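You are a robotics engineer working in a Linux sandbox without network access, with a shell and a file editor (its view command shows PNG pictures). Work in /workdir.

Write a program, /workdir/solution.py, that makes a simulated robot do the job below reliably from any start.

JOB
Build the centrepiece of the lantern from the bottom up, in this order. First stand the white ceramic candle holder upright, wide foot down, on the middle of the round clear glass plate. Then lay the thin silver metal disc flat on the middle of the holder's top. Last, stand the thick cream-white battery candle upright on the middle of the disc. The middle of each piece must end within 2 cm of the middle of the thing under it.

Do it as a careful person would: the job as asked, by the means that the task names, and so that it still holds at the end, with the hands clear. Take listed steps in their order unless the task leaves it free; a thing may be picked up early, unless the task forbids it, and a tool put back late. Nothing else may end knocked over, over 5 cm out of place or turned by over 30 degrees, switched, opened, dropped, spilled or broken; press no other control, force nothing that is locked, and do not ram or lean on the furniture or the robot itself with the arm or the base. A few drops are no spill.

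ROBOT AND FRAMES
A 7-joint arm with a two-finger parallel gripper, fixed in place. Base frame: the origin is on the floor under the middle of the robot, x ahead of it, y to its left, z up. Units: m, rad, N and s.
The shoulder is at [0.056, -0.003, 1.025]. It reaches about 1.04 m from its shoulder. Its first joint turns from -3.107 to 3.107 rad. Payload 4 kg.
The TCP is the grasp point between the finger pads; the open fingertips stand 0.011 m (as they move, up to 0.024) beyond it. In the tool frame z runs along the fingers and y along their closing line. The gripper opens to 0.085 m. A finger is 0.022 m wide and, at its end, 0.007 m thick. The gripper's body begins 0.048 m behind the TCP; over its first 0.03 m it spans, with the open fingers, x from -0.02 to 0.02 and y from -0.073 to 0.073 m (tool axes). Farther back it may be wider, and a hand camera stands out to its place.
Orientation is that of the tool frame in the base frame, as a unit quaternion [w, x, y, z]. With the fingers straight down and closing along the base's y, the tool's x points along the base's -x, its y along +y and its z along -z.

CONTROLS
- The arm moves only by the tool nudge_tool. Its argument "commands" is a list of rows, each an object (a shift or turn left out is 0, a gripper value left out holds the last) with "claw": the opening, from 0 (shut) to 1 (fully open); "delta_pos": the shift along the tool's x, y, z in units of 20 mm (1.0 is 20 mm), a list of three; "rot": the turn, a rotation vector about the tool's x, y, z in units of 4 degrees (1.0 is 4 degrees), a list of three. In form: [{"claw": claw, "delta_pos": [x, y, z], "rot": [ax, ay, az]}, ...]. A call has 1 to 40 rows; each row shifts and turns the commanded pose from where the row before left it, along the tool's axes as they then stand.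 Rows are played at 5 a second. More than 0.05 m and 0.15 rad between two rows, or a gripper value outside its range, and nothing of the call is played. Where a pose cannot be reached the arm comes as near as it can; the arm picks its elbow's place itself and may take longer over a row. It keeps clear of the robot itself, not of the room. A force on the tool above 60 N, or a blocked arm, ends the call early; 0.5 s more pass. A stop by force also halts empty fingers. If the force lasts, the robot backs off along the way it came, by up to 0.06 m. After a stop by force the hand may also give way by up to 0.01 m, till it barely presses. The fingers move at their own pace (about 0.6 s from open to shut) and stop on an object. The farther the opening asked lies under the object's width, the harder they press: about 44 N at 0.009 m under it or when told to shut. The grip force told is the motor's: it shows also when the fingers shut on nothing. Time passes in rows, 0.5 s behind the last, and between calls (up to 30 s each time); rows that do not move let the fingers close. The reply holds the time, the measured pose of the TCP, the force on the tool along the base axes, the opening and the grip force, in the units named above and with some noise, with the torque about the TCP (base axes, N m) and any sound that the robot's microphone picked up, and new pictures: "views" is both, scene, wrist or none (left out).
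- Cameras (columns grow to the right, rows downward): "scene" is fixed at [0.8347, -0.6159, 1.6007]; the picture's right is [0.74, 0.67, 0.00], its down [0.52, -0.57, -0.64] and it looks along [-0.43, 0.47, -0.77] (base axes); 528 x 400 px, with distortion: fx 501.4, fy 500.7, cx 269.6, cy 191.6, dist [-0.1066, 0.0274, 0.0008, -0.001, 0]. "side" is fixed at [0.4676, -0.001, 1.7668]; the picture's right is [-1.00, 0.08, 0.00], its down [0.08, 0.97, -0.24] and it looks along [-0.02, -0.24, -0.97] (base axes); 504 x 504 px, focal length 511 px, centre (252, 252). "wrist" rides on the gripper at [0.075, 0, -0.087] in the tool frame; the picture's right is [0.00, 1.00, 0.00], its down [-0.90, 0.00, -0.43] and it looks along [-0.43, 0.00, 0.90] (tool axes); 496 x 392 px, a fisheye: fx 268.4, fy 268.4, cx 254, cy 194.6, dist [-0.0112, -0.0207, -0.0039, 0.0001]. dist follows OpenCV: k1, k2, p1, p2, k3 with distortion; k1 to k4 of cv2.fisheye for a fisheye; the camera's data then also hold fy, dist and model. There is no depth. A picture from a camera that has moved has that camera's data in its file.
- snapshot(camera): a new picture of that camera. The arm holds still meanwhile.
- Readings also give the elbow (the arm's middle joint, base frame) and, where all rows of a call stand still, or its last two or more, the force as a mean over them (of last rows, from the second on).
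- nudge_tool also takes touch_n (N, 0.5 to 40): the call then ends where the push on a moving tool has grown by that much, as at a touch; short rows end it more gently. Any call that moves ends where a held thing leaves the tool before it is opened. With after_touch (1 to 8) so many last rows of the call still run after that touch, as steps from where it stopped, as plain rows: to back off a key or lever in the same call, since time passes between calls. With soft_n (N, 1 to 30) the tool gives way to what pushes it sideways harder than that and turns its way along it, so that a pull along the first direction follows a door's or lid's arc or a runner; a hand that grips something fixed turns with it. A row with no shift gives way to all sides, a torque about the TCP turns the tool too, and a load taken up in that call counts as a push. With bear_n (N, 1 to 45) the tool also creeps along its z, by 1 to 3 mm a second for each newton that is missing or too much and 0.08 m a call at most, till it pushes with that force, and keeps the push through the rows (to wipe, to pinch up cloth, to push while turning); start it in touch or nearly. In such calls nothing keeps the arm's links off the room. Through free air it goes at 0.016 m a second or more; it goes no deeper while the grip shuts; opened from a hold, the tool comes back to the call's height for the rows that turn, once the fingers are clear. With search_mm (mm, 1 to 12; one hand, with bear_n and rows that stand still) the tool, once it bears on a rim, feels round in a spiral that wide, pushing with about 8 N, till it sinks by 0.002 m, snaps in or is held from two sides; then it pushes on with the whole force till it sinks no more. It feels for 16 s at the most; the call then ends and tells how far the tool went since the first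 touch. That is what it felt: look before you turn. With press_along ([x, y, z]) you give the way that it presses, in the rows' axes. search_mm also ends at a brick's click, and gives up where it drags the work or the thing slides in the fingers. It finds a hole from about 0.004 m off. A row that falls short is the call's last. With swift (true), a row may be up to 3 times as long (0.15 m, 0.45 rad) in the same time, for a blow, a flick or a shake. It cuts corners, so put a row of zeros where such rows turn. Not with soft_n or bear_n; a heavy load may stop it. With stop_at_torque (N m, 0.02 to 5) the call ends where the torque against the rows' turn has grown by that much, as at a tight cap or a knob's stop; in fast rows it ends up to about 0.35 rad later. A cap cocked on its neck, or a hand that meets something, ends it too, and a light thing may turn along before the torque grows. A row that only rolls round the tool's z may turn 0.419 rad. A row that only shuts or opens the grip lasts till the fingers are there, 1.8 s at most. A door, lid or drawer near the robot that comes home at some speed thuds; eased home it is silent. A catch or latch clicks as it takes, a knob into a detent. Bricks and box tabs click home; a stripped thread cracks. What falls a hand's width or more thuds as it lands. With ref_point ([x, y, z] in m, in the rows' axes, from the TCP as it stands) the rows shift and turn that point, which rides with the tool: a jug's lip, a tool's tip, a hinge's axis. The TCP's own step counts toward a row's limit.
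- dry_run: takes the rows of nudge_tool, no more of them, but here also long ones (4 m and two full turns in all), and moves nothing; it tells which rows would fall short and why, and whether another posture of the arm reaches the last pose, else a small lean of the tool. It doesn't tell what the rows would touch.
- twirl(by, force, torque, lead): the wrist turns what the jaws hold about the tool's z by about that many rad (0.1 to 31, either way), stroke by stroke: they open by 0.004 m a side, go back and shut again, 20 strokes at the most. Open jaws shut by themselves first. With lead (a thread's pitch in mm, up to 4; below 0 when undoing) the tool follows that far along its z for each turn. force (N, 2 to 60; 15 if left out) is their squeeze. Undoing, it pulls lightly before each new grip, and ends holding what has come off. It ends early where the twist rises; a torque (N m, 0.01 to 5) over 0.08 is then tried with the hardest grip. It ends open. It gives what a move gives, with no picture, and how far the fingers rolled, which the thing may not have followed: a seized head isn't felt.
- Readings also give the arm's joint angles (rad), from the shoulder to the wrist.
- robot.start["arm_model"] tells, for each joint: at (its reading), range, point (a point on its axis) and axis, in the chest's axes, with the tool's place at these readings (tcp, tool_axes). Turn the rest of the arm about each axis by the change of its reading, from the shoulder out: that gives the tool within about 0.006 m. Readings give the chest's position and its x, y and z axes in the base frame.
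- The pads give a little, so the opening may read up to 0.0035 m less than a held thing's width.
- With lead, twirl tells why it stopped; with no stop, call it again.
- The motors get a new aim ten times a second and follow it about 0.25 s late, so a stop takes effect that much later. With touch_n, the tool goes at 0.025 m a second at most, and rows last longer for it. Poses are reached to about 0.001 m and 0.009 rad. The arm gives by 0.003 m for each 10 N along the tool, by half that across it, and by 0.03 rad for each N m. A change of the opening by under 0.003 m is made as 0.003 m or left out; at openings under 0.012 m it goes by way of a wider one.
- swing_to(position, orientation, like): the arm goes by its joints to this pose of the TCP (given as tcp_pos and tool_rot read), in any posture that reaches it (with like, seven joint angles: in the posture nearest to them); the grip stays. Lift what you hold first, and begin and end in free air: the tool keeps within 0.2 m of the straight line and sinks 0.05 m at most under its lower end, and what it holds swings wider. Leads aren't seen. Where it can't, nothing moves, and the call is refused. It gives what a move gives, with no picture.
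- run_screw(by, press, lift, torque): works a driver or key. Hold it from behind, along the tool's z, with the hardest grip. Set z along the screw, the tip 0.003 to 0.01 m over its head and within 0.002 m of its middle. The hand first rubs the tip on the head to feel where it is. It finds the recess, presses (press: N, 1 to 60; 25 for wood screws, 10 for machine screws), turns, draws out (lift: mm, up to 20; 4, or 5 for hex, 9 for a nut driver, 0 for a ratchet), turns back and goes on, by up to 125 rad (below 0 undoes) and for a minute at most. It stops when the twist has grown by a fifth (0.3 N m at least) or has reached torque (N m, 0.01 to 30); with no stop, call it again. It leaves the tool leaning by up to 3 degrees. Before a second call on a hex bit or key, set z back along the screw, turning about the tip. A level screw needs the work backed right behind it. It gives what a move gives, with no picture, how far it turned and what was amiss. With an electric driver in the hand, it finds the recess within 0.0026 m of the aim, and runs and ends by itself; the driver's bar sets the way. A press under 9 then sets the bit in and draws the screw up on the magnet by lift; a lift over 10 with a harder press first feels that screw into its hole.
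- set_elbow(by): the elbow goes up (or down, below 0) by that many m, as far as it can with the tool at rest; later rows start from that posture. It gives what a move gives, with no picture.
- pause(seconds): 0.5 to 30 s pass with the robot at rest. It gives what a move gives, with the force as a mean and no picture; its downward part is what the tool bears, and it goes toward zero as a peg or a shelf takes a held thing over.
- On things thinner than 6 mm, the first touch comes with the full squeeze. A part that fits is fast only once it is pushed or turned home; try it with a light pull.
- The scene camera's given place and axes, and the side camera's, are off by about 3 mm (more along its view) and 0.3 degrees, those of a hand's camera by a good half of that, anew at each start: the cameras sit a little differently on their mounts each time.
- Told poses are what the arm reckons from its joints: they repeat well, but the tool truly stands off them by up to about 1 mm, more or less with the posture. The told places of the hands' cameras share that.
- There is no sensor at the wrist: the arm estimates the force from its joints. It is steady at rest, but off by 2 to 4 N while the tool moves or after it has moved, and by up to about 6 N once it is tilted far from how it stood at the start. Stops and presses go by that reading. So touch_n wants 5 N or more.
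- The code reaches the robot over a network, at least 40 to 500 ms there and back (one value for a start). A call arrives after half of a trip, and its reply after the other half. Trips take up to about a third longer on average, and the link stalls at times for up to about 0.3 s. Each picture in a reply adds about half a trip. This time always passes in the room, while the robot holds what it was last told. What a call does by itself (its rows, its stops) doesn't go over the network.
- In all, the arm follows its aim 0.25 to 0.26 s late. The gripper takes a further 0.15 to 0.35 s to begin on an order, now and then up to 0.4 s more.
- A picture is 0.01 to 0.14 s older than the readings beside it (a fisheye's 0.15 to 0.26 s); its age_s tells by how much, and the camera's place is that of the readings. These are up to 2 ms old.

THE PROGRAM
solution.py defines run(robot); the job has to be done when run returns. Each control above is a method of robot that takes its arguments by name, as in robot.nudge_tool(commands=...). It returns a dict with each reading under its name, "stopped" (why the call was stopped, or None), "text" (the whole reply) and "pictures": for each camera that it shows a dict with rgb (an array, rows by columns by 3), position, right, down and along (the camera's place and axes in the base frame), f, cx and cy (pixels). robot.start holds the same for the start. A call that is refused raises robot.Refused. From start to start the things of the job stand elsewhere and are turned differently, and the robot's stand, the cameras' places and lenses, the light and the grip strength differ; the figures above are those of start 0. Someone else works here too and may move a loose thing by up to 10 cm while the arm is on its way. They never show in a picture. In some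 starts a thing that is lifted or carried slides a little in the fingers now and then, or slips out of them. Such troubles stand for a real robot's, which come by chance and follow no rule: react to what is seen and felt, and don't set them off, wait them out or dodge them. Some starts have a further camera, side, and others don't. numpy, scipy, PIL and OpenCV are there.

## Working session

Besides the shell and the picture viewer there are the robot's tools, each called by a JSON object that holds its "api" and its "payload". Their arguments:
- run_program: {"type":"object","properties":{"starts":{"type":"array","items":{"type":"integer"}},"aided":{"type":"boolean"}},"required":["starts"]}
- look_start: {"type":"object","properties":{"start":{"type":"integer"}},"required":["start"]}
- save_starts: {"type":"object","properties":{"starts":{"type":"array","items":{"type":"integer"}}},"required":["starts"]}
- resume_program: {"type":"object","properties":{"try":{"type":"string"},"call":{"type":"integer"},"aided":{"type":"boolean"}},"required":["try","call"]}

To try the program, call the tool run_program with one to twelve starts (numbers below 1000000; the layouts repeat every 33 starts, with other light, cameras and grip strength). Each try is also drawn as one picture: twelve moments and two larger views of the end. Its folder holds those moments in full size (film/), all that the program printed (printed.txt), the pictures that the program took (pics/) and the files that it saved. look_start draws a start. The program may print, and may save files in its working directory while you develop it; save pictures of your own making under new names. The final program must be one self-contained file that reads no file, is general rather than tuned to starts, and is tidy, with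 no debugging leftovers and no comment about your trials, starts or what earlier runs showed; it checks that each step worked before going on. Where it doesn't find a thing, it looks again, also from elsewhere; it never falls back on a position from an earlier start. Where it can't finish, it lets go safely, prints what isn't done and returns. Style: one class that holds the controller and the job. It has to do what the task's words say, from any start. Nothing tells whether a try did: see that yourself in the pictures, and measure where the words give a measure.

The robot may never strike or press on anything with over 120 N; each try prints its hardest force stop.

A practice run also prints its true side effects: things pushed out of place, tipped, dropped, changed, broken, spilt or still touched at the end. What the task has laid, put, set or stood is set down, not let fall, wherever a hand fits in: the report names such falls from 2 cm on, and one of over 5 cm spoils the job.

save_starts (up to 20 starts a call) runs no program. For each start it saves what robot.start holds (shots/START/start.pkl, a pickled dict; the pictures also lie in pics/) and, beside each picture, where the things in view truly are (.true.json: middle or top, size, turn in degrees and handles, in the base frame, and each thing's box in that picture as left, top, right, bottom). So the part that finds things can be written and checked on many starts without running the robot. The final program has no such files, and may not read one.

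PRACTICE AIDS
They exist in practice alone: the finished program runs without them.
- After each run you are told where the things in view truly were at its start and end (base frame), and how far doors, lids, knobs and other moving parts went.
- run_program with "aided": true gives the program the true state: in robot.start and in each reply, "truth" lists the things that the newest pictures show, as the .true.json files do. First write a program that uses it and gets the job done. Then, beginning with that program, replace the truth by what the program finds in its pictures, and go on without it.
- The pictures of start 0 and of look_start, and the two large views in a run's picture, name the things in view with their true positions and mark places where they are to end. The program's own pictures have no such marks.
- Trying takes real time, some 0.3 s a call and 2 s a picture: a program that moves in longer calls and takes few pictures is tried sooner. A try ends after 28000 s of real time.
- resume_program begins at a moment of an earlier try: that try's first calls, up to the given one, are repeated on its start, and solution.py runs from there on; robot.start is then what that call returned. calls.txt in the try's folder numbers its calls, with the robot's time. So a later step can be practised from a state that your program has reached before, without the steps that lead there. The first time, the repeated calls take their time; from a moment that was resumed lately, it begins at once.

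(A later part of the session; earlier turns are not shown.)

View /workdir/v/a.png

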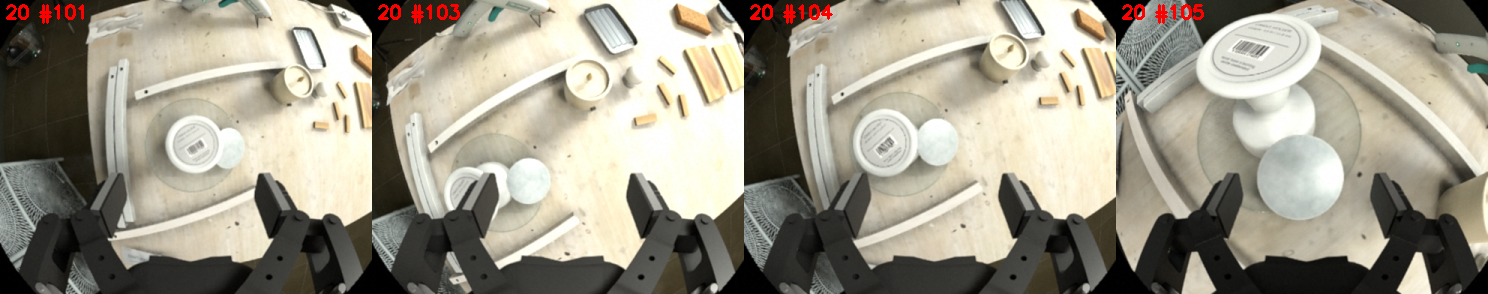

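```bash
cd /workdir && cat core.py
```

```text
"""Builds the lantern's centrepiece: holder on the glass plate, disc on the holder, candle on the disc.

A pose is [x, y, z, heading, dip]: the fingers point along the heading, dipped below the level, with the hand camera
on top. A place is the middle of a piece's top.
"""
import cv2
import numpy as np
from scipy.spatial.transform import Rotation

TABLE = 0.76
TRAVEL = TABLE + 0.25
UP = np.array([0.0, 0.0, 1.0])
RISE = np.array([0.0, 0.0, 1.0, 0.0, 0.0])
DOWN = np.pi / 2
ANGLES = np.linspace(0, 2 * np.pi, 360, endpoint=False)
CIRCLE = np.column_stack([np.cos(ANGLES), np.sin(ANGLES), np.zeros(360)])

UPPER_ARM, FOREARM, HAND = 0.421, 0.314, 0.3095
OPEN = 0.0853
NARROW, NARROW_TIPS = 0.02, 0.023  # opening for pushing, and how far the tips then stand beyond the TCP
CAMERA, CAMERA_DIP = np.array([0.075, 0.0, -0.087]), np.radians(65)  # at this dip the camera looks straight down
# Fingers, hand, camera and wrist as balls [x, y, z, radius] in the tool frame.
HAND_BALLS = np.array(
    [[0, side * y, z, radius] for side in (-1, 1) for y, z, radius in
     ((0.047, 0.005, 0.013), (0.052, -0.02, 0.016), (0.056, -0.045, 0.02), (0.053, -0.07, 0.022), (0.02, -0.068, 0.022))]
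    + [[0, 0, -0.11, 0.042], [0.075, 0, -0.10, 0.03], [0.06, 0, -0.18, 0.045]]
    + [[0, 0, -z, 0.05] for z in (0.16, 0.21, 0.26, 0.31)])

# A piece is known by the circles on its top and by its tint (yellow, green) against the table around it.
RINGS = {'plate': (0.1,), 'holder': (0.0445, 0.031), 'disc': (0.0415,), 'candle': (0.036, 0.031)}
HEIGHT = {'plate': 0.004, 'holder': 0.115, 'disc': 0.003, 'candle': 0.08}
TINT = {'plate': (-0.018, 0.02), 'holder': (-0.093, 0.043), 'disc': (-0.128, 0.076), 'candle': (0.045, -0.005)}
TINT_SPREAD = {'plate': 0.025, 'holder': 0.04, 'disc': 0.04, 'candle': 0.045}
LEAST_SCORE = {'plate': 0.3, 'holder': 0.33, 'disc': 0.42, 'candle': 0.5}
FLAME = 0.023

# Grips: the TCP's height over the piece's foot, how far it stays short of the piece's axis, the dip, the place in the
# tool frame from which the hand comes in, the opening asked for, how far the piece may be off for the open fingers to
# pass it, and its width between them.
GRIP_HEIGHT = {'holder': 0.084, 'disc': 0.011, 'candle': 0.055}
SHORT = {'holder': 0.006, 'disc': 0.0, 'candle': 0.0}
GRIP_DIP = {'holder': np.radians(8), 'disc': DOWN, 'candle': np.radians(55)}
ENTRY = {'holder': (0, 0, -0.09), 'disc': (-0.028, 0, -0.01), 'candle': (0, 0, -0.06)}
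SQUEEZE = {'holder': 0.0, 'disc': 0.078, 'candle': 0.062}
SLACK = {'holder': 0.015, 'disc': 0.004, 'candle': 0.004}
WIDTH = {'holder': 0.042, 'disc': 0.083, 'candle': 0.072}

UNDER = {'holder': 'plate', 'disc': 'holder', 'candle': 'disc'}
TOLERANCE = 0.011
TRIES = {'holder': 6, 'disc': 16, 'candle': 6}


class Centrepiece:
    """The controller and the job. A step that goes wrong raises RuntimeError and is begun again from a new look."""

    def __init__(self, robot):
        self.robot = robot
        self.state = robot.start
        self.opening = OPEN
        self.shoulder = np.array(robot.start['arm_model']['point'][0]) * [1, 1, 0] + robot.start['chest position']
        self.first_bearing = self.bearing(self.pose())
        self.pictures = {camera: self.developed(picture) for camera, picture in robot.start['pictures'].items()}
        self.table_views = []
        self.places = {}
        self.carried = None  # the piece in the hand, and the pose where it was taken
        self.unsettled = {}  # where those pieces were taken that have not been set down since
        self.tries = dict.fromkeys(TRIES, 0)
        self.misses = 0  # vain attempts at the disc where it lies now

    # ---------------------------------------------------------------- geometry

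    @staticmethod
    def level(angle):
        return np.array([np.cos(angle), np.sin(angle), 0.0])

    @staticmethod
    def apart(a, b):
        return np.hypot(a[0] - b[0], a[1] - b[1])

    @staticmethod
    def at_height(point, z):
        return np.array([point[0], point[1], z, *point[3:]])

    def bearing(self, point):
        return np.arctan2(point[1] - self.shoulder[1], point[0] - self.shoulder[0])

    def axes(self, pose):
        """The tool's x, y and z axes as columns."""
        ch, sh, cd, sd = np.cos(pose[3]), np.sin(pose[3]), np.cos(pose[4]), np.sin(pose[4])
        return np.array([[ch * sd, sh, ch * cd], [sh * sd, -ch, sh * cd], [cd, 0.0, -sd]])

    def shifted(self, pose, shift):
        """The pose shifted along the tool's own axes."""
        return pose + [*(self.axes(pose) @ shift), 0, 0]

    def pose(self):
        axes = Rotation.from_quat(np.roll(self.state['tool_rot'], -1)).as_matrix()
        joints = self.state['joint angles']
        heading = np.arctan2(axes[0, 1], -axes[1, 1])
        heading += 2 * np.pi * np.round((joints[0] + joints[6] - heading) / (2 * np.pi))
        dip = np.arctan2(-axes[2, 2], axes[:, 2] @ self.level(heading))
        return np.array([*self.state['tcp_pos'], heading, dip])

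    def wrist(self, pose):
        """The middle of the wrist, from the shoulder."""
        return pose[:3] - HAND * self.axes(pose)[:, 2] - self.shoulder

    def posture(self, pose, bent_down):
        """Joint angles for a pose with the elbow up, and the wrist bent down or up."""
        wrist = self.wrist(pose)
        span = min(np.linalg.norm(wrist), UPPER_ARM + FOREARM - 0.001)
        turn = np.arctan2(wrist[1], wrist[0])
        lean = (np.arctan2(np.hypot(wrist[0], wrist[1]), wrist[2])
                - np.arccos((UPPER_ARM ** 2 + span ** 2 - FOREARM ** 2) / (2 * UPPER_ARM * span)))
        elbow = np.arccos((span ** 2 - UPPER_ARM ** 2 - FOREARM ** 2) / (2 * UPPER_ARM * FOREARM))
        forearm = self.axes([0, 0, 0, turn, lean + elbow - DOWN])
        twist, bend, roll = Rotation.from_matrix(forearm.T @ self.axes(pose)).as_euler('ZYZ')
        if bent_down:
            twist, bend, roll = twist - np.copysign(np.pi, twist), -bend, roll - np.copysign(np.pi, roll)
        return [float(angle) for angle in (turn, lean, 0, elbow, -twist, -bend, -roll)]

    # ---------------------------------------------------------------- moving

    def rows(self, way, steps):
        """Rows that lead through the poses of a way, each leg in steps of the given length."""
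        here, rows = self.pose(), []
        axes = Rotation.from_quat(np.roll(self.state['tool_rot'], -1)).as_matrix()
        for goal, step in zip(way, np.broadcast_to(steps, len(way))):
            count = int(max(np.linalg.norm((goal - here)[:3]) / step, np.linalg.norm((goal - here)[3:]) / 0.11)) + 1
            for pose in np.linspace(here, goal, count + 1)[1:]:
                turn = Rotation.from_matrix(axes.T @ self.axes(pose)).as_rotvec()
                rows.append({'claw': self.opening / OPEN, 'delta_pos': (axes.T @ (pose - here)[:3] / 0.02).tolist(),
                             'rot': (turn / np.radians(4)).tolist()})
                here, axes = pose, self.axes(pose)
        return rows

    def play(self, rows, **options):
        """Plays the rows, and returns why they were stopped, or None."""
        for first in range(0, len(rows), 40):
            self.state = self.robot.nudge_tool(commands=rows[first:first + 40], **options)
            if self.state['stopped']:
                return self.state['stopped']
        return None

    def move(self, *way, steps=0.035, **options):
        stopped = self.play(self.rows(way, steps), **options)
        if stopped or np.linalg.norm((self.pose() - way[-1])[:3]) > 0.015:
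            raise RuntimeError(stopped or 'the arm fell short')

    def creep(self, pose):
        """A slow move that ends at any touch."""
        self.move(pose, steps=0.005, touch_n=15)

    def swing(self, pose, bent_down):
        """Goes to a pose in free air and turns the wrist over on the way."""
        orientation = np.roll(Rotation.from_matrix(self.axes(pose)).as_quat(), 1).tolist()
        for spare in (0.6, 0.75, None):
            try:
                self.state = self.robot.swing_to(position=pose[:3].tolist(), orientation=orientation,
                                                 like=self.posture(pose, bent_down))
                break
            except self.robot.Refused:
                if spare is None:
                    raise RuntimeError('the wrist cannot be turned over')
                bearing = self.bearing(self.pose())
                self.move(self.at_height([*(self.shoulder + spare * self.level(bearing)), bearing, self.pose()[4]],
                                         TRAVEL + 0.1))
        if self.state['stopped']:
            raise RuntimeError(self.state['stopped'])

    def travel(self, pose, bent_down=True):
        """Goes to a pose high over the table, from another such pose."""
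        if (self.state['joint angles'][5] > 0) == bent_down:
            self.move(pose)
        else:
            self.swing(pose, bent_down)

    def grip(self, opening):
        self.opening = opening
        self.play([{'claw': opening / OPEN}])

    def holding(self):
        return self.state['width'] > self.opening + 0.0025

    def touch_down(self, goal, early):
        """Lowers the tool until it bears on something, at the goal's height or at most `early` above it."""
        for again in (False, True, True, True):
            before = self.pose()[2]
            way = [self.at_height(goal, min(before, goal[2] + 0.004)), goal - 0.008 * RISE]
            stopped = self.play(self.rows(way, (0.004, 0.0012)), touch_n=6)
            if not stopped or 'as much as was asked' not in stopped:
                raise RuntimeError(stopped or 'nothing was felt under the hand')
            above = self.pose()[2] - goal[2]
            if above < 0.003 or (again and before - self.pose()[2] < 0.004):
                break
        if above > early:
            raise RuntimeError('something is in the way under the hand')

    def take(self, kind):
        self.grip(SQUEEZE[kind])
        if not self.holding() or abs(self.state['width'] - WIDTH[kind]) > 0.005:
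            raise RuntimeError(f'the fingers missed the {kind}')
        self.carried = kind, self.pose()
        self.unsettled[kind] = self.places[kind]

    def put(self, kind, goal, early):
        """Sets the held piece down from over its goal."""
        if self.holding():
            self.touch_down(goal, early)
        if not self.holding():
            raise RuntimeError(f'the {kind} slipped out')
        self.carried = None
        del self.unsettled[kind]
        if kind == 'holder':  # if it has slid, its dish rests on the fingers and would go along with them
            self.grip(WIDTH[kind] + 0.008)
            self.move(self.at_height(self.pose(), goal[2] - 0.004), steps=0.004)

    def let_go(self):
        """Brings back what the hand still carries, opens it, backs out and rises clear of the table."""
        if self.carried and self.holding():
            kind, origin = self.carried
            try:
                if self.apart(self.pose(), origin) > 0.01:
                    high = max(self.pose()[2], origin[2] + 0.17)
                    self.move(self.at_height(self.pose(), high), self.at_height(origin, high), origin + 0.05 * RISE)
                self.put(kind, origin, early=0.05)
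            except RuntimeError as trouble:
                print(f'While bringing the {kind} back: {trouble}')
        self.carried = None
        if self.opening != NARROW:
            self.grip(OPEN)
        pose = self.pose()
        if pose[2] < TRAVEL - 0.01:
            back = self.shifted(pose, (0, 0, -0.09 if pose[4] < 1.2 else -0.025))
            self.play(self.rows([back, self.at_height(back, max(back[2], TRAVEL))], (0.012, 0.035)))
        if self.opening != OPEN:
            self.grip(OPEN)

    # ---------------------------------------------------------------- pictures

    @staticmethod
    def developed(picture):
        """The picture with its tones (logarithmic brightness, yellowness, greenness) and where it is burnt out."""
        smooth = cv2.GaussianBlur(picture['rgb'].astype(np.float32), (0, 0), 0.7)
        red, green, blue = cv2.split(np.log(smooth + 8))
        tones = cv2.merge([(red + green + blue) / 3, (red + green) / 2 - blue, green - red])
        return dict(picture, tones=tones, burnt=np.float32(smooth.max(axis=2) > 250))

    def look(self, camera='wrist'):
        self.pictures[camera] = self.developed(self.robot.snapshot(camera=camera)['pictures'][camera])
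        return self.pictures[camera]

    @staticmethod
    def sample(picture, points, layer='tones'):
        """A layer of the picture at a two-dimensional array of points in space; NaN where they are out of view."""
        rays = points - picture['position']
        x, y, z = (rays @ picture[axis] for axis in ('right', 'down', 'along'))
        in_view = z > 0.5 * np.hypot(x, y)
        x, y = (np.where(in_view, side, 0) / np.where(in_view, z, 1) for side in (x, y))
        r2, k = x * x + y * y + 1e-12, picture.get('dist')
        if picture.get('model') == 'fisheye':
            angle = np.arctan(np.sqrt(r2))
            gain = angle * np.polyval([*k[::-1], 1], angle ** 2) / np.sqrt(r2)
            x, y = x * gain, y * gain
        elif k is not None:
            in_view &= r2 < 1
            gain = np.polyval([k[4], k[1], k[0], 1], r2)
            x, y = (x * gain + 2 * k[2] * x * y + k[3] * (r2 + 2 * x * x),
                    y * gain + 2 * k[3] * x * y + k[2] * (r2 + 2 * y * y))
        column = np.where(in_view, picture['f'] * x + picture['cx'], -9).astype(np.float32)
        row = (picture.get('fy', picture['f']) * y + picture['cy']).astype(np.float32)
        return cv2.remap(picture[layer], column, row, cv2.INTER_LINEAR, borderValue=(np.nan,) * 3)

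    def circles(self, picture, kind, near, reach):
        """Where edges in the level plane through `near` line up with the piece's circles: [(score, place)], best first."""
        cell = max(0.0008, 1.1 * np.linalg.norm(near - picture['position']) / picture['f'])
        size = int(RINGS[kind][0] / cell) + 2
        count = int(reach / cell) + size + 2
        line = np.arange(-count, count + 1) * cell
        offsets = np.dstack([*np.meshgrid(line, line), np.zeros((len(line), len(line)))])
        plane = cv2.GaussianBlur(self.sample(picture, near + offsets) * np.float32([1, 1.5, 1.5]), (0, 0), 0.8)
        dy, dx = np.gradient(plane, axis=(0, 1))
        strength = (dx * dx + dy * dy).sum(2)
        if np.isnan(strength).all():
            return []
        strength += 3 * np.nanpercentile(strength, 35) + 1e-7
        score = 0
        for edges, wave in ((dx * dx - dy * dy, np.cos), (2 * dx * dy, np.sin)):
            kernel = np.zeros((2 * size + 1, 2 * size + 1), np.float32)
            for radius in RINGS[kind]:
                columns, rows = np.round(CIRCLE[:, :2].T * radius / cell).astype(int) + size
                np.add.at(kernel, (rows, columns), wave(2 * ANGLES) / (len(ANGLES) * len(RINGS[kind])))
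< truncated lines 294-485 >
...ow * aside, end]
                                 for share in (0.15, 0.6) for bow in (-0.14, -0.07, -0.03, 0.03, 0.07, 0.14)]

    def length(self, way):
        return sum(np.linalg.norm((b - a)[:3]) for a, b in zip(way, way[1:]))

    def track_cost(self, way, plate_counts=True):
        """How much clutter the disc passes over along a way."""
        track = np.concatenate([np.linspace(a[:3], b[:3], int(self.apart(a, b) / 0.015) + 2) for a, b in zip(way, way[1:])])
        under = np.concatenate([0.02 * CIRCLE[::60], 0.042 * CIRCLE[::30]])
        return 0.015 * len(track) * self.clutter(track[:, None] + under, 'disc', plate_counts)

    def spot_cost(self, spot, most_for_reach=np.inf):
        """How hard it would be to pick the disc up from this spot."""
        grip = np.array([*spot[:2], TABLE + GRIP_HEIGHT['disc'], self.bearing(spot), DOWN])
        around = np.concatenate([radius * CIRCLE[::15] for radius in (0.015, 0.035, 0.055, 0.07)])
        crowding = sum(max(0, 0.15 - self.apart(spot, self.places[kind])) for kind in ('plate', 'holder', 'candle'))
        return min(most_for_reach, self.reach_cost(grip)) + 8 * self.clutter(spot[:3] + around, 'disc') + 30 * crowding

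    def crossings(self):
        """[(cost, spot)] from which to lift the disc onto the holder; the table should be free under all of that way."""
        options = []
        for ray in CIRCLE[::6]:
            under = self.places['holder'] + 0.13 * ray + np.concatenate([radius * CIRCLE[::10] for radius in (0.03, 0.045, 0.06, 0.075)])
            cost = 40 * self.clutter(under, 'disc', plate_counts=False)
            options += [(cost + self.spot_cost(spot), spot) for spot in self.places['holder'] + np.outer((0.15, 0.17, 0.2), ray)]
        return options

    def low_hand(self, kind, pose, height, dip):
        """A way from a pose over a free spot to one with the hand laid low there; it points aside to spare the wrist."""
        options = []
        for turn in np.radians([-110, -90, -70, -50, 50, 70, 90, 110]):
            upright = np.array([*pose[:3], self.bearing(pose) + turn, DOWN])
            low = np.array([*pose[:2], TABLE + height, upright[3], dip])
            ahead, left = self.level(low[3]), self.level(low[3] + DOWN)
            under = np.array([low[:3] + x * ahead + y * left for x in np.linspace(-0.12, 0, 9) for y in np.linspace(-0.06, 0.06, 9)])
            way = [upright, self.at_height(low, pose[2]), low]
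            cost = self.way_cost([pose] + way + [self.shifted(low, (0, 0, -0.09))], kind) + 8 * self.clutter(under, kind)
            options.append((cost + 0.1 * abs(upright[3] - pose[3]), way))
        return self.cheapest(options, f'turn the {kind} over')[0]

    @staticmethod
    def cheapest(options, what):
        cost, *choice = min(options, key=lambda option: option[0])
        if cost >= 100:
            raise RuntimeError(f'there is no clear way to {what}')
        return choice

    # ---------------------------------------------------------------- the job

    def corrected(self, kind, grip):
        """The grip, shifted to where a new look shows the piece."""
        shift = self.confirm(kind, 0.012) - self.places[kind]
        self.places[kind] = self.places[kind] + shift
        return grip + [*shift, 0, 0]

    def reach_for(self, kind, grip):
        """Brings the open hand to the entry of a grip, looking on the way; returns the grip as these looks have it."""
        above, entry, _ = self.approach(kind, grip)
        self.travel(above, bent_down=kind != 'holder')
        self.move(entry + 0.045 * RISE, steps=0.025)
        if kind == 'holder':  # seen too flatly from here to measure it
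            self.confirm(kind, SLACK[kind])
        else:
            grip = self.corrected(kind, grip)
        self.creep(self.shifted(grip, ENTRY[kind]))
        self.confirm(kind, SLACK[kind])
        return grip

    def stand_holder(self, holder):
        """Takes the holder by its stem from the side, and carries it low over the table to the plate."""
        goals = self.grips('holder', self.places['plate'] + HEIGHT['holder'] * UP, 60)[:2]
        options = []
        for grip_cost, grip in self.grips('holder', holder, 110)[:5]:
            for goal_cost, goal in goals:
                low, high = 0.05 * RISE, 0.13 * RISE
                for way in self.routes(grip + low, goal + low) + [[grip + high, goal + high, goal + low]]:
                    cost = self.way_cost([grip] + way, 'holder', carried=True) + 3 * self.length([grip] + way)
                    options.append((cost + grip_cost + goal_cost + 0.2 * abs(grip[3] - goal[3]), grip, way, goal))
        grip, way, goal = self.cheapest(options, 'carry the holder')
        self.move(self.shifted(self.reach_for('holder', grip), (0, 0, -0.01)), steps=0.012)
        self.move(self.corrected('holder', grip), steps=0.006)
        self.take('holder')
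        self.move(*way, steps=[0.012] + [0.022] * (len(way) - 1))
        self.put('holder', goal, early=0.02)
        self.places['holder'] = self.places['plate'] + HEIGHT['holder'] * UP

    def lay_disc(self, disc):
        """Takes the disc by its rim from above, carries it low to beside the plate and lifts it onto the holder."""
        holder = self.places['holder']
        cost, grip = self.grips('disc', disc, 150)[0]
        self.misses += 1
        if cost > 3 or self.misses > 3 or self.apart(disc, self.places['plate']) < 0.135:
            self.drag_disc(disc)
            return
        heading = self.bearing(holder) + np.clip(grip[3] - self.bearing(holder), -2.4, 2.4)
        goal = np.array([*(holder + GRIP_HEIGHT['disc'] * UP), heading, DOWN])
        lifted, over = grip + 0.038 * RISE, goal + 0.014 * RISE
        options = []
        for spot_cost, spot in sorted(self.crossings(), key=lambda entry: entry[0] + 2 * self.apart(entry[1], disc))[:6]:
            spot = np.array([*spot[:2], lifted[2], heading, DOWN])
            onward = [self.at_height(spot, over[2]), over]
            for way, extra in [(way, 0) for way in self.routes(lifted, spot)] + [([lifted, self.at_height(lifted, over[2])], 3)]:
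                cost = self.way_cost(way + onward[:1], 'disc', carried=True) + spot_cost + extra
                options.append((cost + 3 * self.length(way + onward) + 15 * self.track_cost(way + [spot]), way + onward))
        way, = self.cheapest(options, 'carry the disc')

        # The rim is barely narrower than the open hand: land beside it and slide on, so that the fingers centre it.
        grip = self.reach_for('disc', grip)
        fell_over = 'disc' in self.unsettled and self.upside_down(self.pictures['wrist'], self.places['disc'])
        self.touch_down(self.at_height(self.shifted(grip, ENTRY['disc']), grip[2]), early=0.0028)
        grip[2] = self.pose()[2]
        self.move(grip + 0.0007 * RISE, grip - 0.002 * RISE, steps=0.005)
        ahead = (self.confirm('disc', 0.009) - self.pose()[:3]) @ self.level(grip[3])
        self.take('disc')
        self.misses = 0
        if fell_over:
            self.turn_disc_over()
            return
        aside = [*(-ahead * self.level(heading)), 0, 0]
        self.move(*way[:-1], over + aside, steps=[0.013] + [0.048] * (len(way) - 1))
        self.put('disc', goal + aside, early=0.006)
        del self.places['disc']

    def turn_disc_over(self):
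        """Stands the held disc on its edge and draws it past the upright, so that it lies down on its other face."""
        lifted = self.at_height(self.pose(), TABLE + 0.06)
        *way, low = self.low_hand('disc', lifted, 0.042, np.radians(18))
        self.move(lifted, *way, steps=0.013)
        self.touch_down(low, early=0.012)
        self.carried = None
        self.move(self.pose() - [*(0.034 * self.level(low[3])), 0, 0] - 0.004 * RISE, steps=0.004)
        self.places['disc'] = self.places['disc'] - 0.055 * self.level(low[3])

    def drag_disc(self, disc):
        """Draws the disc with the fingertips to a spot where it can be gripped."""
        keep_off = [(self.places['plate'], 0.145)] + [(place, 0.095) for place, _, _ in self.obstacles('disc')]
        spots = []
        for spot in (disc + length * ray for length in (0.04, 0.07, 0.1, 0.14) for ray in CIRCLE[::15]):
            squeeze = max(min(least, self.apart(disc, place)) - self.apart(point, place)
                          for place, least in keep_off for point in np.linspace(disc, spot, 8))
            cost = self.spot_cost(spot, 3) + 200 * self.track_cost([disc, spot], plate_counts=False) + 300 * max(0, squeeze)
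            spots.append((cost + 4 * self.apart(disc, spot), spot))
        options = []
        for cost, spot in sorted(spots, key=lambda entry: entry[0])[:4]:
            lead = 0.016 * (spot - disc) / self.apart(spot, disc)
            for dip in np.radians([100, 90, 70, 55, 42]):
                for turn in np.radians(np.arange(-150, 151, 25) * np.sin(dip) ** 2):
                    way = [self.shifted(np.array([*(place + lead), self.bearing(disc) + turn, dip]), (0, 0, -NARROW_TIPS))
                           + 0.011 * abs(np.cos(dip)) * RISE for place in (disc, spot)]
                    way.insert(0, self.at_height(way[0], TRAVEL))
                    options.append((cost + self.way_cost(way, 'disc') + 0.2 * abs(turn) + 0.5 * abs(DOWN - dip), spot, *way))
        spot, above, press, end = self.cheapest(options, 'drag the disc')
        self.travel(above)
        self.move(press + 0.06 * RISE)
        self.confirm('disc', 0.015)
        self.grip(NARROW)
        self.move(press + 0.03 * RISE, steps=0.015)
        self.touch_down(press, early=0.03)
        self.move(end, steps=0.008, bear_n=8, press_along=(self.axes(press).T @ -UP).tolist())
        self.move(end + 0.03 * RISE, steps=0.012)
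        self.places['disc'], self.misses = spot, 0

    def centre_disc(self):
        """Pushes a disc that overhangs the holder's top to its middle, stopping short of the holder's rim."""
        disc, holder = self.places['disc'], self.places['holder']
        out = (disc - holder) * [1, 1, 0] / self.apart(disc, holder)
        turn = (np.arctan2(out[1], out[0]) - self.bearing(holder) + DOWN) % np.pi - DOWN
        start, end = (np.array([*(point + (NARROW_TIPS - 0.005) * UP), self.bearing(holder) + turn, DOWN])
                      for point in (self.at_height(disc + 0.064 * out, holder[2]), holder + 0.0565 * out))
        self.grip(NARROW)
        self.travel(self.at_height(start, TRAVEL))
        self.move(start + 0.02 * RISE, start, end, end + [*(0.01 * out), 0, 0], steps=(0.035, 0.007, 0.003, 0.005))

    def candle_in_hand(self):
        """Looks at the held candle; returns how far its axis is off the TCP, in the tool frame."""
        picture, tcp = self.look(), self.pose()[:3]
        rims = [(found[0], slide, found[1]) for slide in np.arange(0, 0.04, 0.003) for found in self.circles(
            picture, 'candle', tcp + (HEIGHT['candle'] - GRIP_HEIGHT['candle'] - slide) * UP, 0.015)[:1]]
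        least = max([0.3] + [0.8 * score for score, _, _ in rims])
        slide, rim = next(((slide, rim) for score, slide, rim in rims if score > least), (np.inf, None))
        if slide > 0.02:
            raise RuntimeError('the candle does not sit well in the fingers')
        return self.axes(self.pose()).T @ ((rim - tcp) * [1, 1, 0])

    def stand_candle(self, candle):
        """Takes the candle well above its switch, checks the grip, lifts it over the disc and lowers it until it bears."""
        goal_cost, goal = self.grips('candle', self.places['disc'] + HEIGHT['candle'] * UP, 0)[0]
        options = []
        for cost, grip in self.grips('candle', candle, 60):
            way = [self.at_height(grip, goal[2] + 0.048), goal + 0.048 * RISE]
            options.append((cost + goal_cost + self.way_cost(way, 'candle'), grip, way))
        grip, way = self.cheapest(options, 'carry the candle')
        self.creep(self.reach_for('candle', grip))
        self.confirm('candle', 0.007)
        self.take('candle')
        self.move(self.pose() + 0.03 * RISE, steps=0.008)
        goal = self.shifted(goal, -self.candle_in_hand())
        self.move(way[0], self.at_height(goal, way[0][2]), steps=0.045)
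        self.put('candle', goal, early=0.05)

    def inspect(self):
        """Looks at the stack from above; returns the lowest piece that is not in place, and its place if it is on top."""
        self.table_views = []
        plate = self.find('plate', 0.42)
        picture = self.pictures['wrist']
        tops = np.cumsum([HEIGHT[kind] for kind in UNDER])
        seen = {kind: self.locate(picture, kind, plate + top * UP, 0.09) for kind, top in zip(UNDER, tops)}
        if seen['candle'] is not None and 'disc' in self.places:
            seen['disc'] = self.places['disc']  # hidden under the candle
        if seen['disc'] is not None and 'holder' in self.places:
            rim = self.circles(picture, 'holder', self.places['holder'], 0.006)
            if seen['candle'] is not None or (rim and rim[0][0] > 0.25):
                seen['holder'] = self.places['holder']  # its rim would be confused with that of the disc
        self.places.update({kind: place for kind, place in seen.items() if place is not None})
        for kind, under in UNDER.items():
            fell = kind != 'disc' and kind in self.unsettled
            if seen[kind] is None or fell or self.apart(seen[kind], self.places[under]) > TOLERANCE:
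                return kind, seen[kind]
        return None, None

    def build(self):
        """Works on the lowest piece that is not in place until a look shows the whole stack; returns what is left."""
        kind = 'holder'
        for _ in range(sum(TRIES.values())):
            try:
                kind, place = self.inspect()
                if kind is None:
                    return []
                if self.tries[kind] == TRIES[kind]:
                    break
                self.tries[kind] += 1
                if kind == 'holder':
                    self.find('candle')
                    self.stand_holder(self.find('holder') if place is None else place)
                elif kind == 'candle':
                    self.stand_candle(self.find('candle') if place is None else place)
                elif place is None:
                    self.find('candle')
                    self.lay_disc(self.find('disc'))
                else:
                    self.centre_disc()
            except (RuntimeError, self.robot.Refused) as trouble:
                print(f'Trouble with the {kind}: {trouble}')
            except LookupError as trouble:
                print(f'Giving up: {trouble}')
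                break
            finally:
                self.let_go()
        return list(UNDER)[list(UNDER).index(kind):]


def run(robot):
    left = Centrepiece(robot).build()
    for kind in left:
        print(f'Not done: the {kind} is not on the middle of the {UNDER[kind]}.')
    if not left:
        print('The centrepiece is built.')
```

```bash
cd /workdir && grep EXP runs/022_start13/log.txt; cat h_turn.py; cat mk.sh; cat dev.py
```

```text
EXP (30, 15, 0.078, 0.004) taken 0 [-2. -0. 10.] [0.0, -1.3, 6.5] 17.6
EXP (30, 15, 0.078, 0.004) tilted 8 [-1. -0. 11.] [-0.7, -3.1, 4.3] 17.4
EXP trouble stopped in row 4: the held thing left the tool; the commanded pose is now the measured one
EXP after (array([ 0.205, -0.484,  0.762]), 0)
EXP (30, 15, 0.078, 0.004) taken 0 [-2. -0. 10.] [0.1, -0.8, 7.4] 17.8
EXP (30, 15, 0.078, 0.004) tilted 8 [-1.  1. 11.] [-0.5, -1.1, 2.2] 17.8
EXP (30, 15, 0.078, 0.004) low 97 [ 0.  1. 11.] [2.1, -2.5, 0.9] 15.4
EXP (30, 15, 0.078, 0.004) down 97 [-0.  0. 11.] [2.2, -1.7, 2.3] 16.2
EXP (30, 15, 0.078, 0.004) pulled 122 [ 1.  1. 11.] [2.1, -3.7, 2.4] 15.4
EXP after (array([ 0.226, -0.458,  0.762]), 180)
EXP (0, 10, 0.081, 0.006) taken 180 [-1.  0. 10.] [-0.5, 0.3, 7.9] 17.9
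EXP (0, 10, 0.081, 0.006) low 100 [ 0.  0. 12.] [3.1, -3.7, 2.6] 17.4
EXP (0, 10, 0.081, 0.006) down 100 [-0.  0. 10.] [2.8, -2.7, 2.9] 5.9
EXP (0, 10, 0.081, 0.006) pulled 121 [ 2.  0. 10.] [0.5, -5.3, 7.4] 6.6
EXP after (array([ 0.238, -0.455,  0.762]), 180)
EXP (25, 18, 0.081, 0.004) taken 180 [-2.  0. 10.] [-0.5, -0.9, 7.5] 17.1
EXP (25, 18, 0.081, 0.004) tilted 173 [-2. -0. 11.] [-1.7, -1.5, 2.7] 17.0
EXP (25, 18, 0.081, 0.004) low 91 [-2.  1. 10.] [1.6, -2.8, 0.8] 17.0
EXP (25, 18, 0.081, 0.004) down 90 [-2.  0. 10.] [2.5, -2.7, 1.0] 5.8
EXP (25, 18, 0.081, 0.004) pulled 64 [1. 0. 9.] [1.3, -2.6, 2.1] 5.1
EXP after (array([ 0.259, -0.421,  0.762]), 0)
EXP (30, 15, 0.078, 0.004) taken 0 [-2.  0. 10.] [0.1, -1.2, 5.1] 17.6
EXP (30, 15, 0.078, 0.004) tilted 8 [-2.  0. 10.] [1.7, -0.8, 2.3] 16.5
EXP trouble stopped in row 4: the held thing left the tool; the commanded pose is now the measured one
EXP after (array([ 0.261, -0.418,  0.762]), 0)
EXP (30, 15, 0.078, 0.004) taken 0 [-2. -0. 10.] [0.9, -0.8, 6.4] 17.1
EXP (30, 15, 0.078, 0.004) tilted 10 [-2.  0. 11.] [0.3, -0.7, 5.0] 16.5
EXP (30, 15, 0.078, 0.004) low 96 [-1.  1. 10.] [2.5, -3.2, 1.9] 16.2
EXP (30, 15, 0.078, 0.004) down 95 [-2.  0. 10.] [4.0, -3.1, 4.1] 16.1
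EXP (30, 15, 0.078, 0.004) pulled 123 [-1.  0. 11.] [2.5, -3.4, 2.1] 16.9
EXP after (array([ 0.287, -0.397,  0.762]), 180)
EXP (0, 14, 0.081, 0.006) taken 180 [-2. -0. 10.] [-0.5, -1.5, 7.3] 16.9
EXP (0, 14, 0.081, 0.006) low 104 [-2.  1. 11.] [3.4, -3.2, 2.8] 16.8
EXP (0, 14, 0.081, 0.006) down 107 [-1.  0. 11.] [2.4, -2.7, 2.0] 6.0
EXP (0, 14, 0.081, 0.006) pulled 132 [-0. -0. 11.] [2.3, -3.9, 2.0] 5.4
EXP after (array([ 0.298, -0.389,  0.762]), 180)
EXP (20, 15, 0.081, 0.004) taken 180 [-3. -0. 10.] [0.6, -1.1, 8.0] 18.3
EXP (20, 15, 0.081, 0.004) tilted 174 [-2. -0. 10.] [1.1, -2.2, 3.2] 17.6
EXP trouble stopped in row 29: the held thing left the tool; the commanded pose is now the measured one
EXP after (array([ 0.334, -0.37 ,  0.762]), 180)
EXP (20, 15, 0.081, 0.004) taken 180 [-5.  0. 10.] [0.0, -1.4, 5.2] 17.8
EXP (20, 15, 0.081, 0.004) tilted 173 [-4.  0. 10.] [1.5, -2.0, 4.2] 17.1
EXP trouble stopped in row 16: the held thing left the tool; the commanded pose is now the measured one
EXP after (array([ 0.334, -0.38 ,  0.762]), 180)
EXP (20, 15, 0.081, 0.004) taken 180 [ 0.  0. 10.] [-0.2, -1.8, 7.9] 16.7
EXP (20, 15, 0.081, 0.004) tilted 175 [-0.  0. 11.] [-0.9, -2.8, 2.7] 16.6
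EXP (20, 15, 0.081, 0.004) low 90 [-1.  0. 11.] [-2.2, -1.7, 1.7] 16.6
EXP (20, 15, 0.081, 0.004) down 90 [-0. -0. 11.] [-0.4, -2.9, 2.1] 6.0
EXP (20, 15, 0.081, 0.004) pulled 64 [ 3.  0. 10.] [-0.4, -1.8, 0.4] 6.3
EXP after (array([ 0.305, -0.406,  0.762]), 0)
class Exp(Dev):
    def upside_down(self, p, d): return True
    def build(self):
        self.tries = dict.fromkeys(TRIES, 1); self.inspect(); self.find('holder'); self.find('candle')
        self.crossings = lambda: [(0, self.places['disc'])]
        self.routes = lambda a, b: [[a, b]]
        for self.par in ((30, 15, 0.078, 0.004), (0, 10, 0.081, 0.006), (25, 18, 0.081, 0.004), (30, 15, 0.078, 0.004), (0, 14, 0.081, 0.006), (20, 15, 0.081, 0.004)):
            for _ in range(3):
                try:
                    self.unsettled['disc'] = 0; self.done = False
                    self.lay_disc(self.find('disc'))
                except RuntimeError as e: log('EXP trouble', e)
                self.let_go(); self.look('scene'); self.look('side'); log('EXP after', self.tr('disc'))
                if self.done: break
        return []
    def see(self, tag):
        self.look(); self.look('scene'); t = self.truth['disc']; log('EXP', self.par, tag, t['tilt'], np.round(self.axes(self.pose()).T @ (t['pos'] - self.pose()[:3]) * 1000), self.state['force'], self.state['finger_force'])
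    def turn_disc_over(self):
        beta, dip, ask, press = self.par
        start = self.pose(); lifted = self.at_height(start, TABLE + 0.06)
        *way, low = self.low_hand('disc', lifted, 0.042, np.radians(dip))
        self.see('taken')
        if beta:
            b = np.radians(beta)
            pinch = self.shifted(start, (0, 0, 0.008))
            self.move(*[self.shifted(pinch + [0, 0, 0.002 + 0.0115 * np.sin(a), 0, a], (0, 0, -0.008)) for a in np.linspace(0, b, 6)[1:]])
            self.see('tilted')
            self.move(self.at_height(self.pose(), lifted[2]), steps=0.013)
        self.move(lifted, *way, steps=0.013)
        self.see('low')
        self.touch_down(low, early=0.012)
        if ask != self.opening: self.grip(ask)
        self.see('down')
        self.carried = None
        self.move(self.pose() - press * RISE, self.pose() - [*(0.03 * self.level(low[3])), 0, 0] - (press + 0.003) * RISE, steps=0.004)
        self.see('pulled'); self.done = True
JOB = Exp
#!/bin/bash
# mk.sh [hook.py] : development build ; mk.sh final : clean program
cd /workdir
if [ "$1" = final ]; then cp core.py solution.py; else
python - "$1" <<'P'
import sys
d=open('dev.py').read()
if sys.argv[1]: d=d.replace('#HOOK',open(sys.argv[1]).read())
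open('solution.py','w').write(open('core.py').read()+d)
P
fi
python -m py_compile solution.py


# ======================= development wrapper (not part of the final program)
import pickle, builtins, time, traceback
LOG = open('log.txt', 'w')
NAMES = {'holder': 'candle holder', 'disc': 'metal disc', 'candle': 'battery candle', 'plate': 'round glass plate'}
np.set_printoptions(precision=4, suppress=True, linewidth=200)
def log(*a):
    builtins.print(*a, file=LOG, flush=True)
def print(*a):
    log('##', *a); builtins.print(str(a[0])[:90])


class Dev(Centrepiece):
    def __init__(self, robot):
        self.truth = {}; self.shots = []
        super().__init__(robot)
        self.note(robot.start)
        if NO_SIDE: self.pictures.pop('side', None)

    def note(self, rep):
        for t in rep.get('truth') or []:
            for k, n in NAMES.items():
                if t['name'] == n and ('centre' in t or k == 'plate'):
                    t = dict(t); t['pos'] = np.array(t.get('centre') or t['top'])
                    self.truth[k] = t

    def tr(self, k):
        t = self.truth.get(k)
        return (t['pos'], t.get('tilt')) if t else ''

    def err(self, k, p):
        return np.round((p[:2] - self.truth[k]['pos'][:2]) * 1000, 1) if k in self.truth and p is not None else ''

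    def look(self, camera='wrist'):
        rep = self.robot.snapshot(camera=camera); self.note(rep)
        tag = '/'.join(f.name for f in traceback.extract_stack()[-4:-1])
        self.shots.append(dict(tag=tag, cam=camera, pic=rep['pictures'][camera], pose=self.pose(), truth=dict(self.truth), places=dict(self.places)))
        log(f' look #{len(self.shots) - 1}', camera, tag)
        self.pictures[camera] = self.developed(rep['pictures'][camera])
        return self.pictures[camera]

    def play(self, rows, **o):
        s = super().play(rows, **o); r = self.state
        log('  play', len(rows), list(o), self.pose(), 'F', r['force'], 'w', r['width'], r['finger_force'], 'q', np.round(r['joint angles'], 1), 't', r['clock'], (s or '')[:70],
            [l[:60] for l in r['text'].split('\n') if 'sound' in l or 'hear' in l] or '')
        return s

    def swing(self, pose, bent_down):
        log('  swing', pose, np.round(self.posture(pose, bent_down), 1)); super().swing(pose, bent_down); log('   ->', self.state['joint angles'])

    def locate(self, picture, kind, near, reach, others=()):
        f = self.candidates(picture, kind, near, reach)
        p = super().locate(picture, kind, near, reach, others)
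        log('   locate', kind, 'z%.3f' % near[2], [round(float(s), 2) for s, _ in f[:2]], p, self.err(kind, p))
        return p

    def confirm(self, kind, reach):
        try:
            return super().confirm(kind, reach)
        finally:
            f = self.circles(self.pictures['wrist'], kind, self.places[kind], reach + 0.004)
            log('   confirm', kind, f and (round(float(f[0][0]), 2), np.round((f[0][1] - self.places[kind])[:2] * 1000, 1), self.err(kind, f[0][1])), self.tr(kind))

    def cheapest(self, options, what):
        best = min(options, key=lambda o: o[0]); log('  plan', what, round(best[0], 2), str([np.round(b, 3) for b in best[1:]]).replace('\n', '').replace('array', '').replace(' ', ''))
        return super().cheapest(options, what)

    def grips(self, kind, place, most):
        g = super().grips(kind, place, most); log('  grips', kind, [(round(float(c), 1), round(float(p[3] - self.bearing(place)), 1)) for c, p in g[:3]]); return g

    def touch_down(self, goal, early):
        try:
            super().touch_down(goal, early)
        finally:
            log('   touch above %.1f' % ((self.pose()[2] - goal[2]) * 1000), goal)

    def inspect(self):
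        r = super().inspect(); log('INSPECT', r, self.tries, [self.tr(k) for k in NAMES]); return r

    def candle_in_hand(self):
        r = super().candle_in_hand(); log('   in hand', r * 1000, self.tr('candle')); return r

    def turn_disc_over(self):
        print('turn over'); super().turn_disc_over()

    def drag_disc(self, disc):
        print('drag'); super().drag_disc(disc)

    def centre_disc(self):
        print('centre'); super().centre_disc()

NO_SIDE = False
JOB = Dev
#HOOK


def run(robot):
    job = JOB(robot)
    try:
        left = job.build()
        print(f'left {left} t {job.state["clock"]:.0f}')
    finally:
        pickle.dump(job.shots, open('shots.pkl', 'wb'))
```

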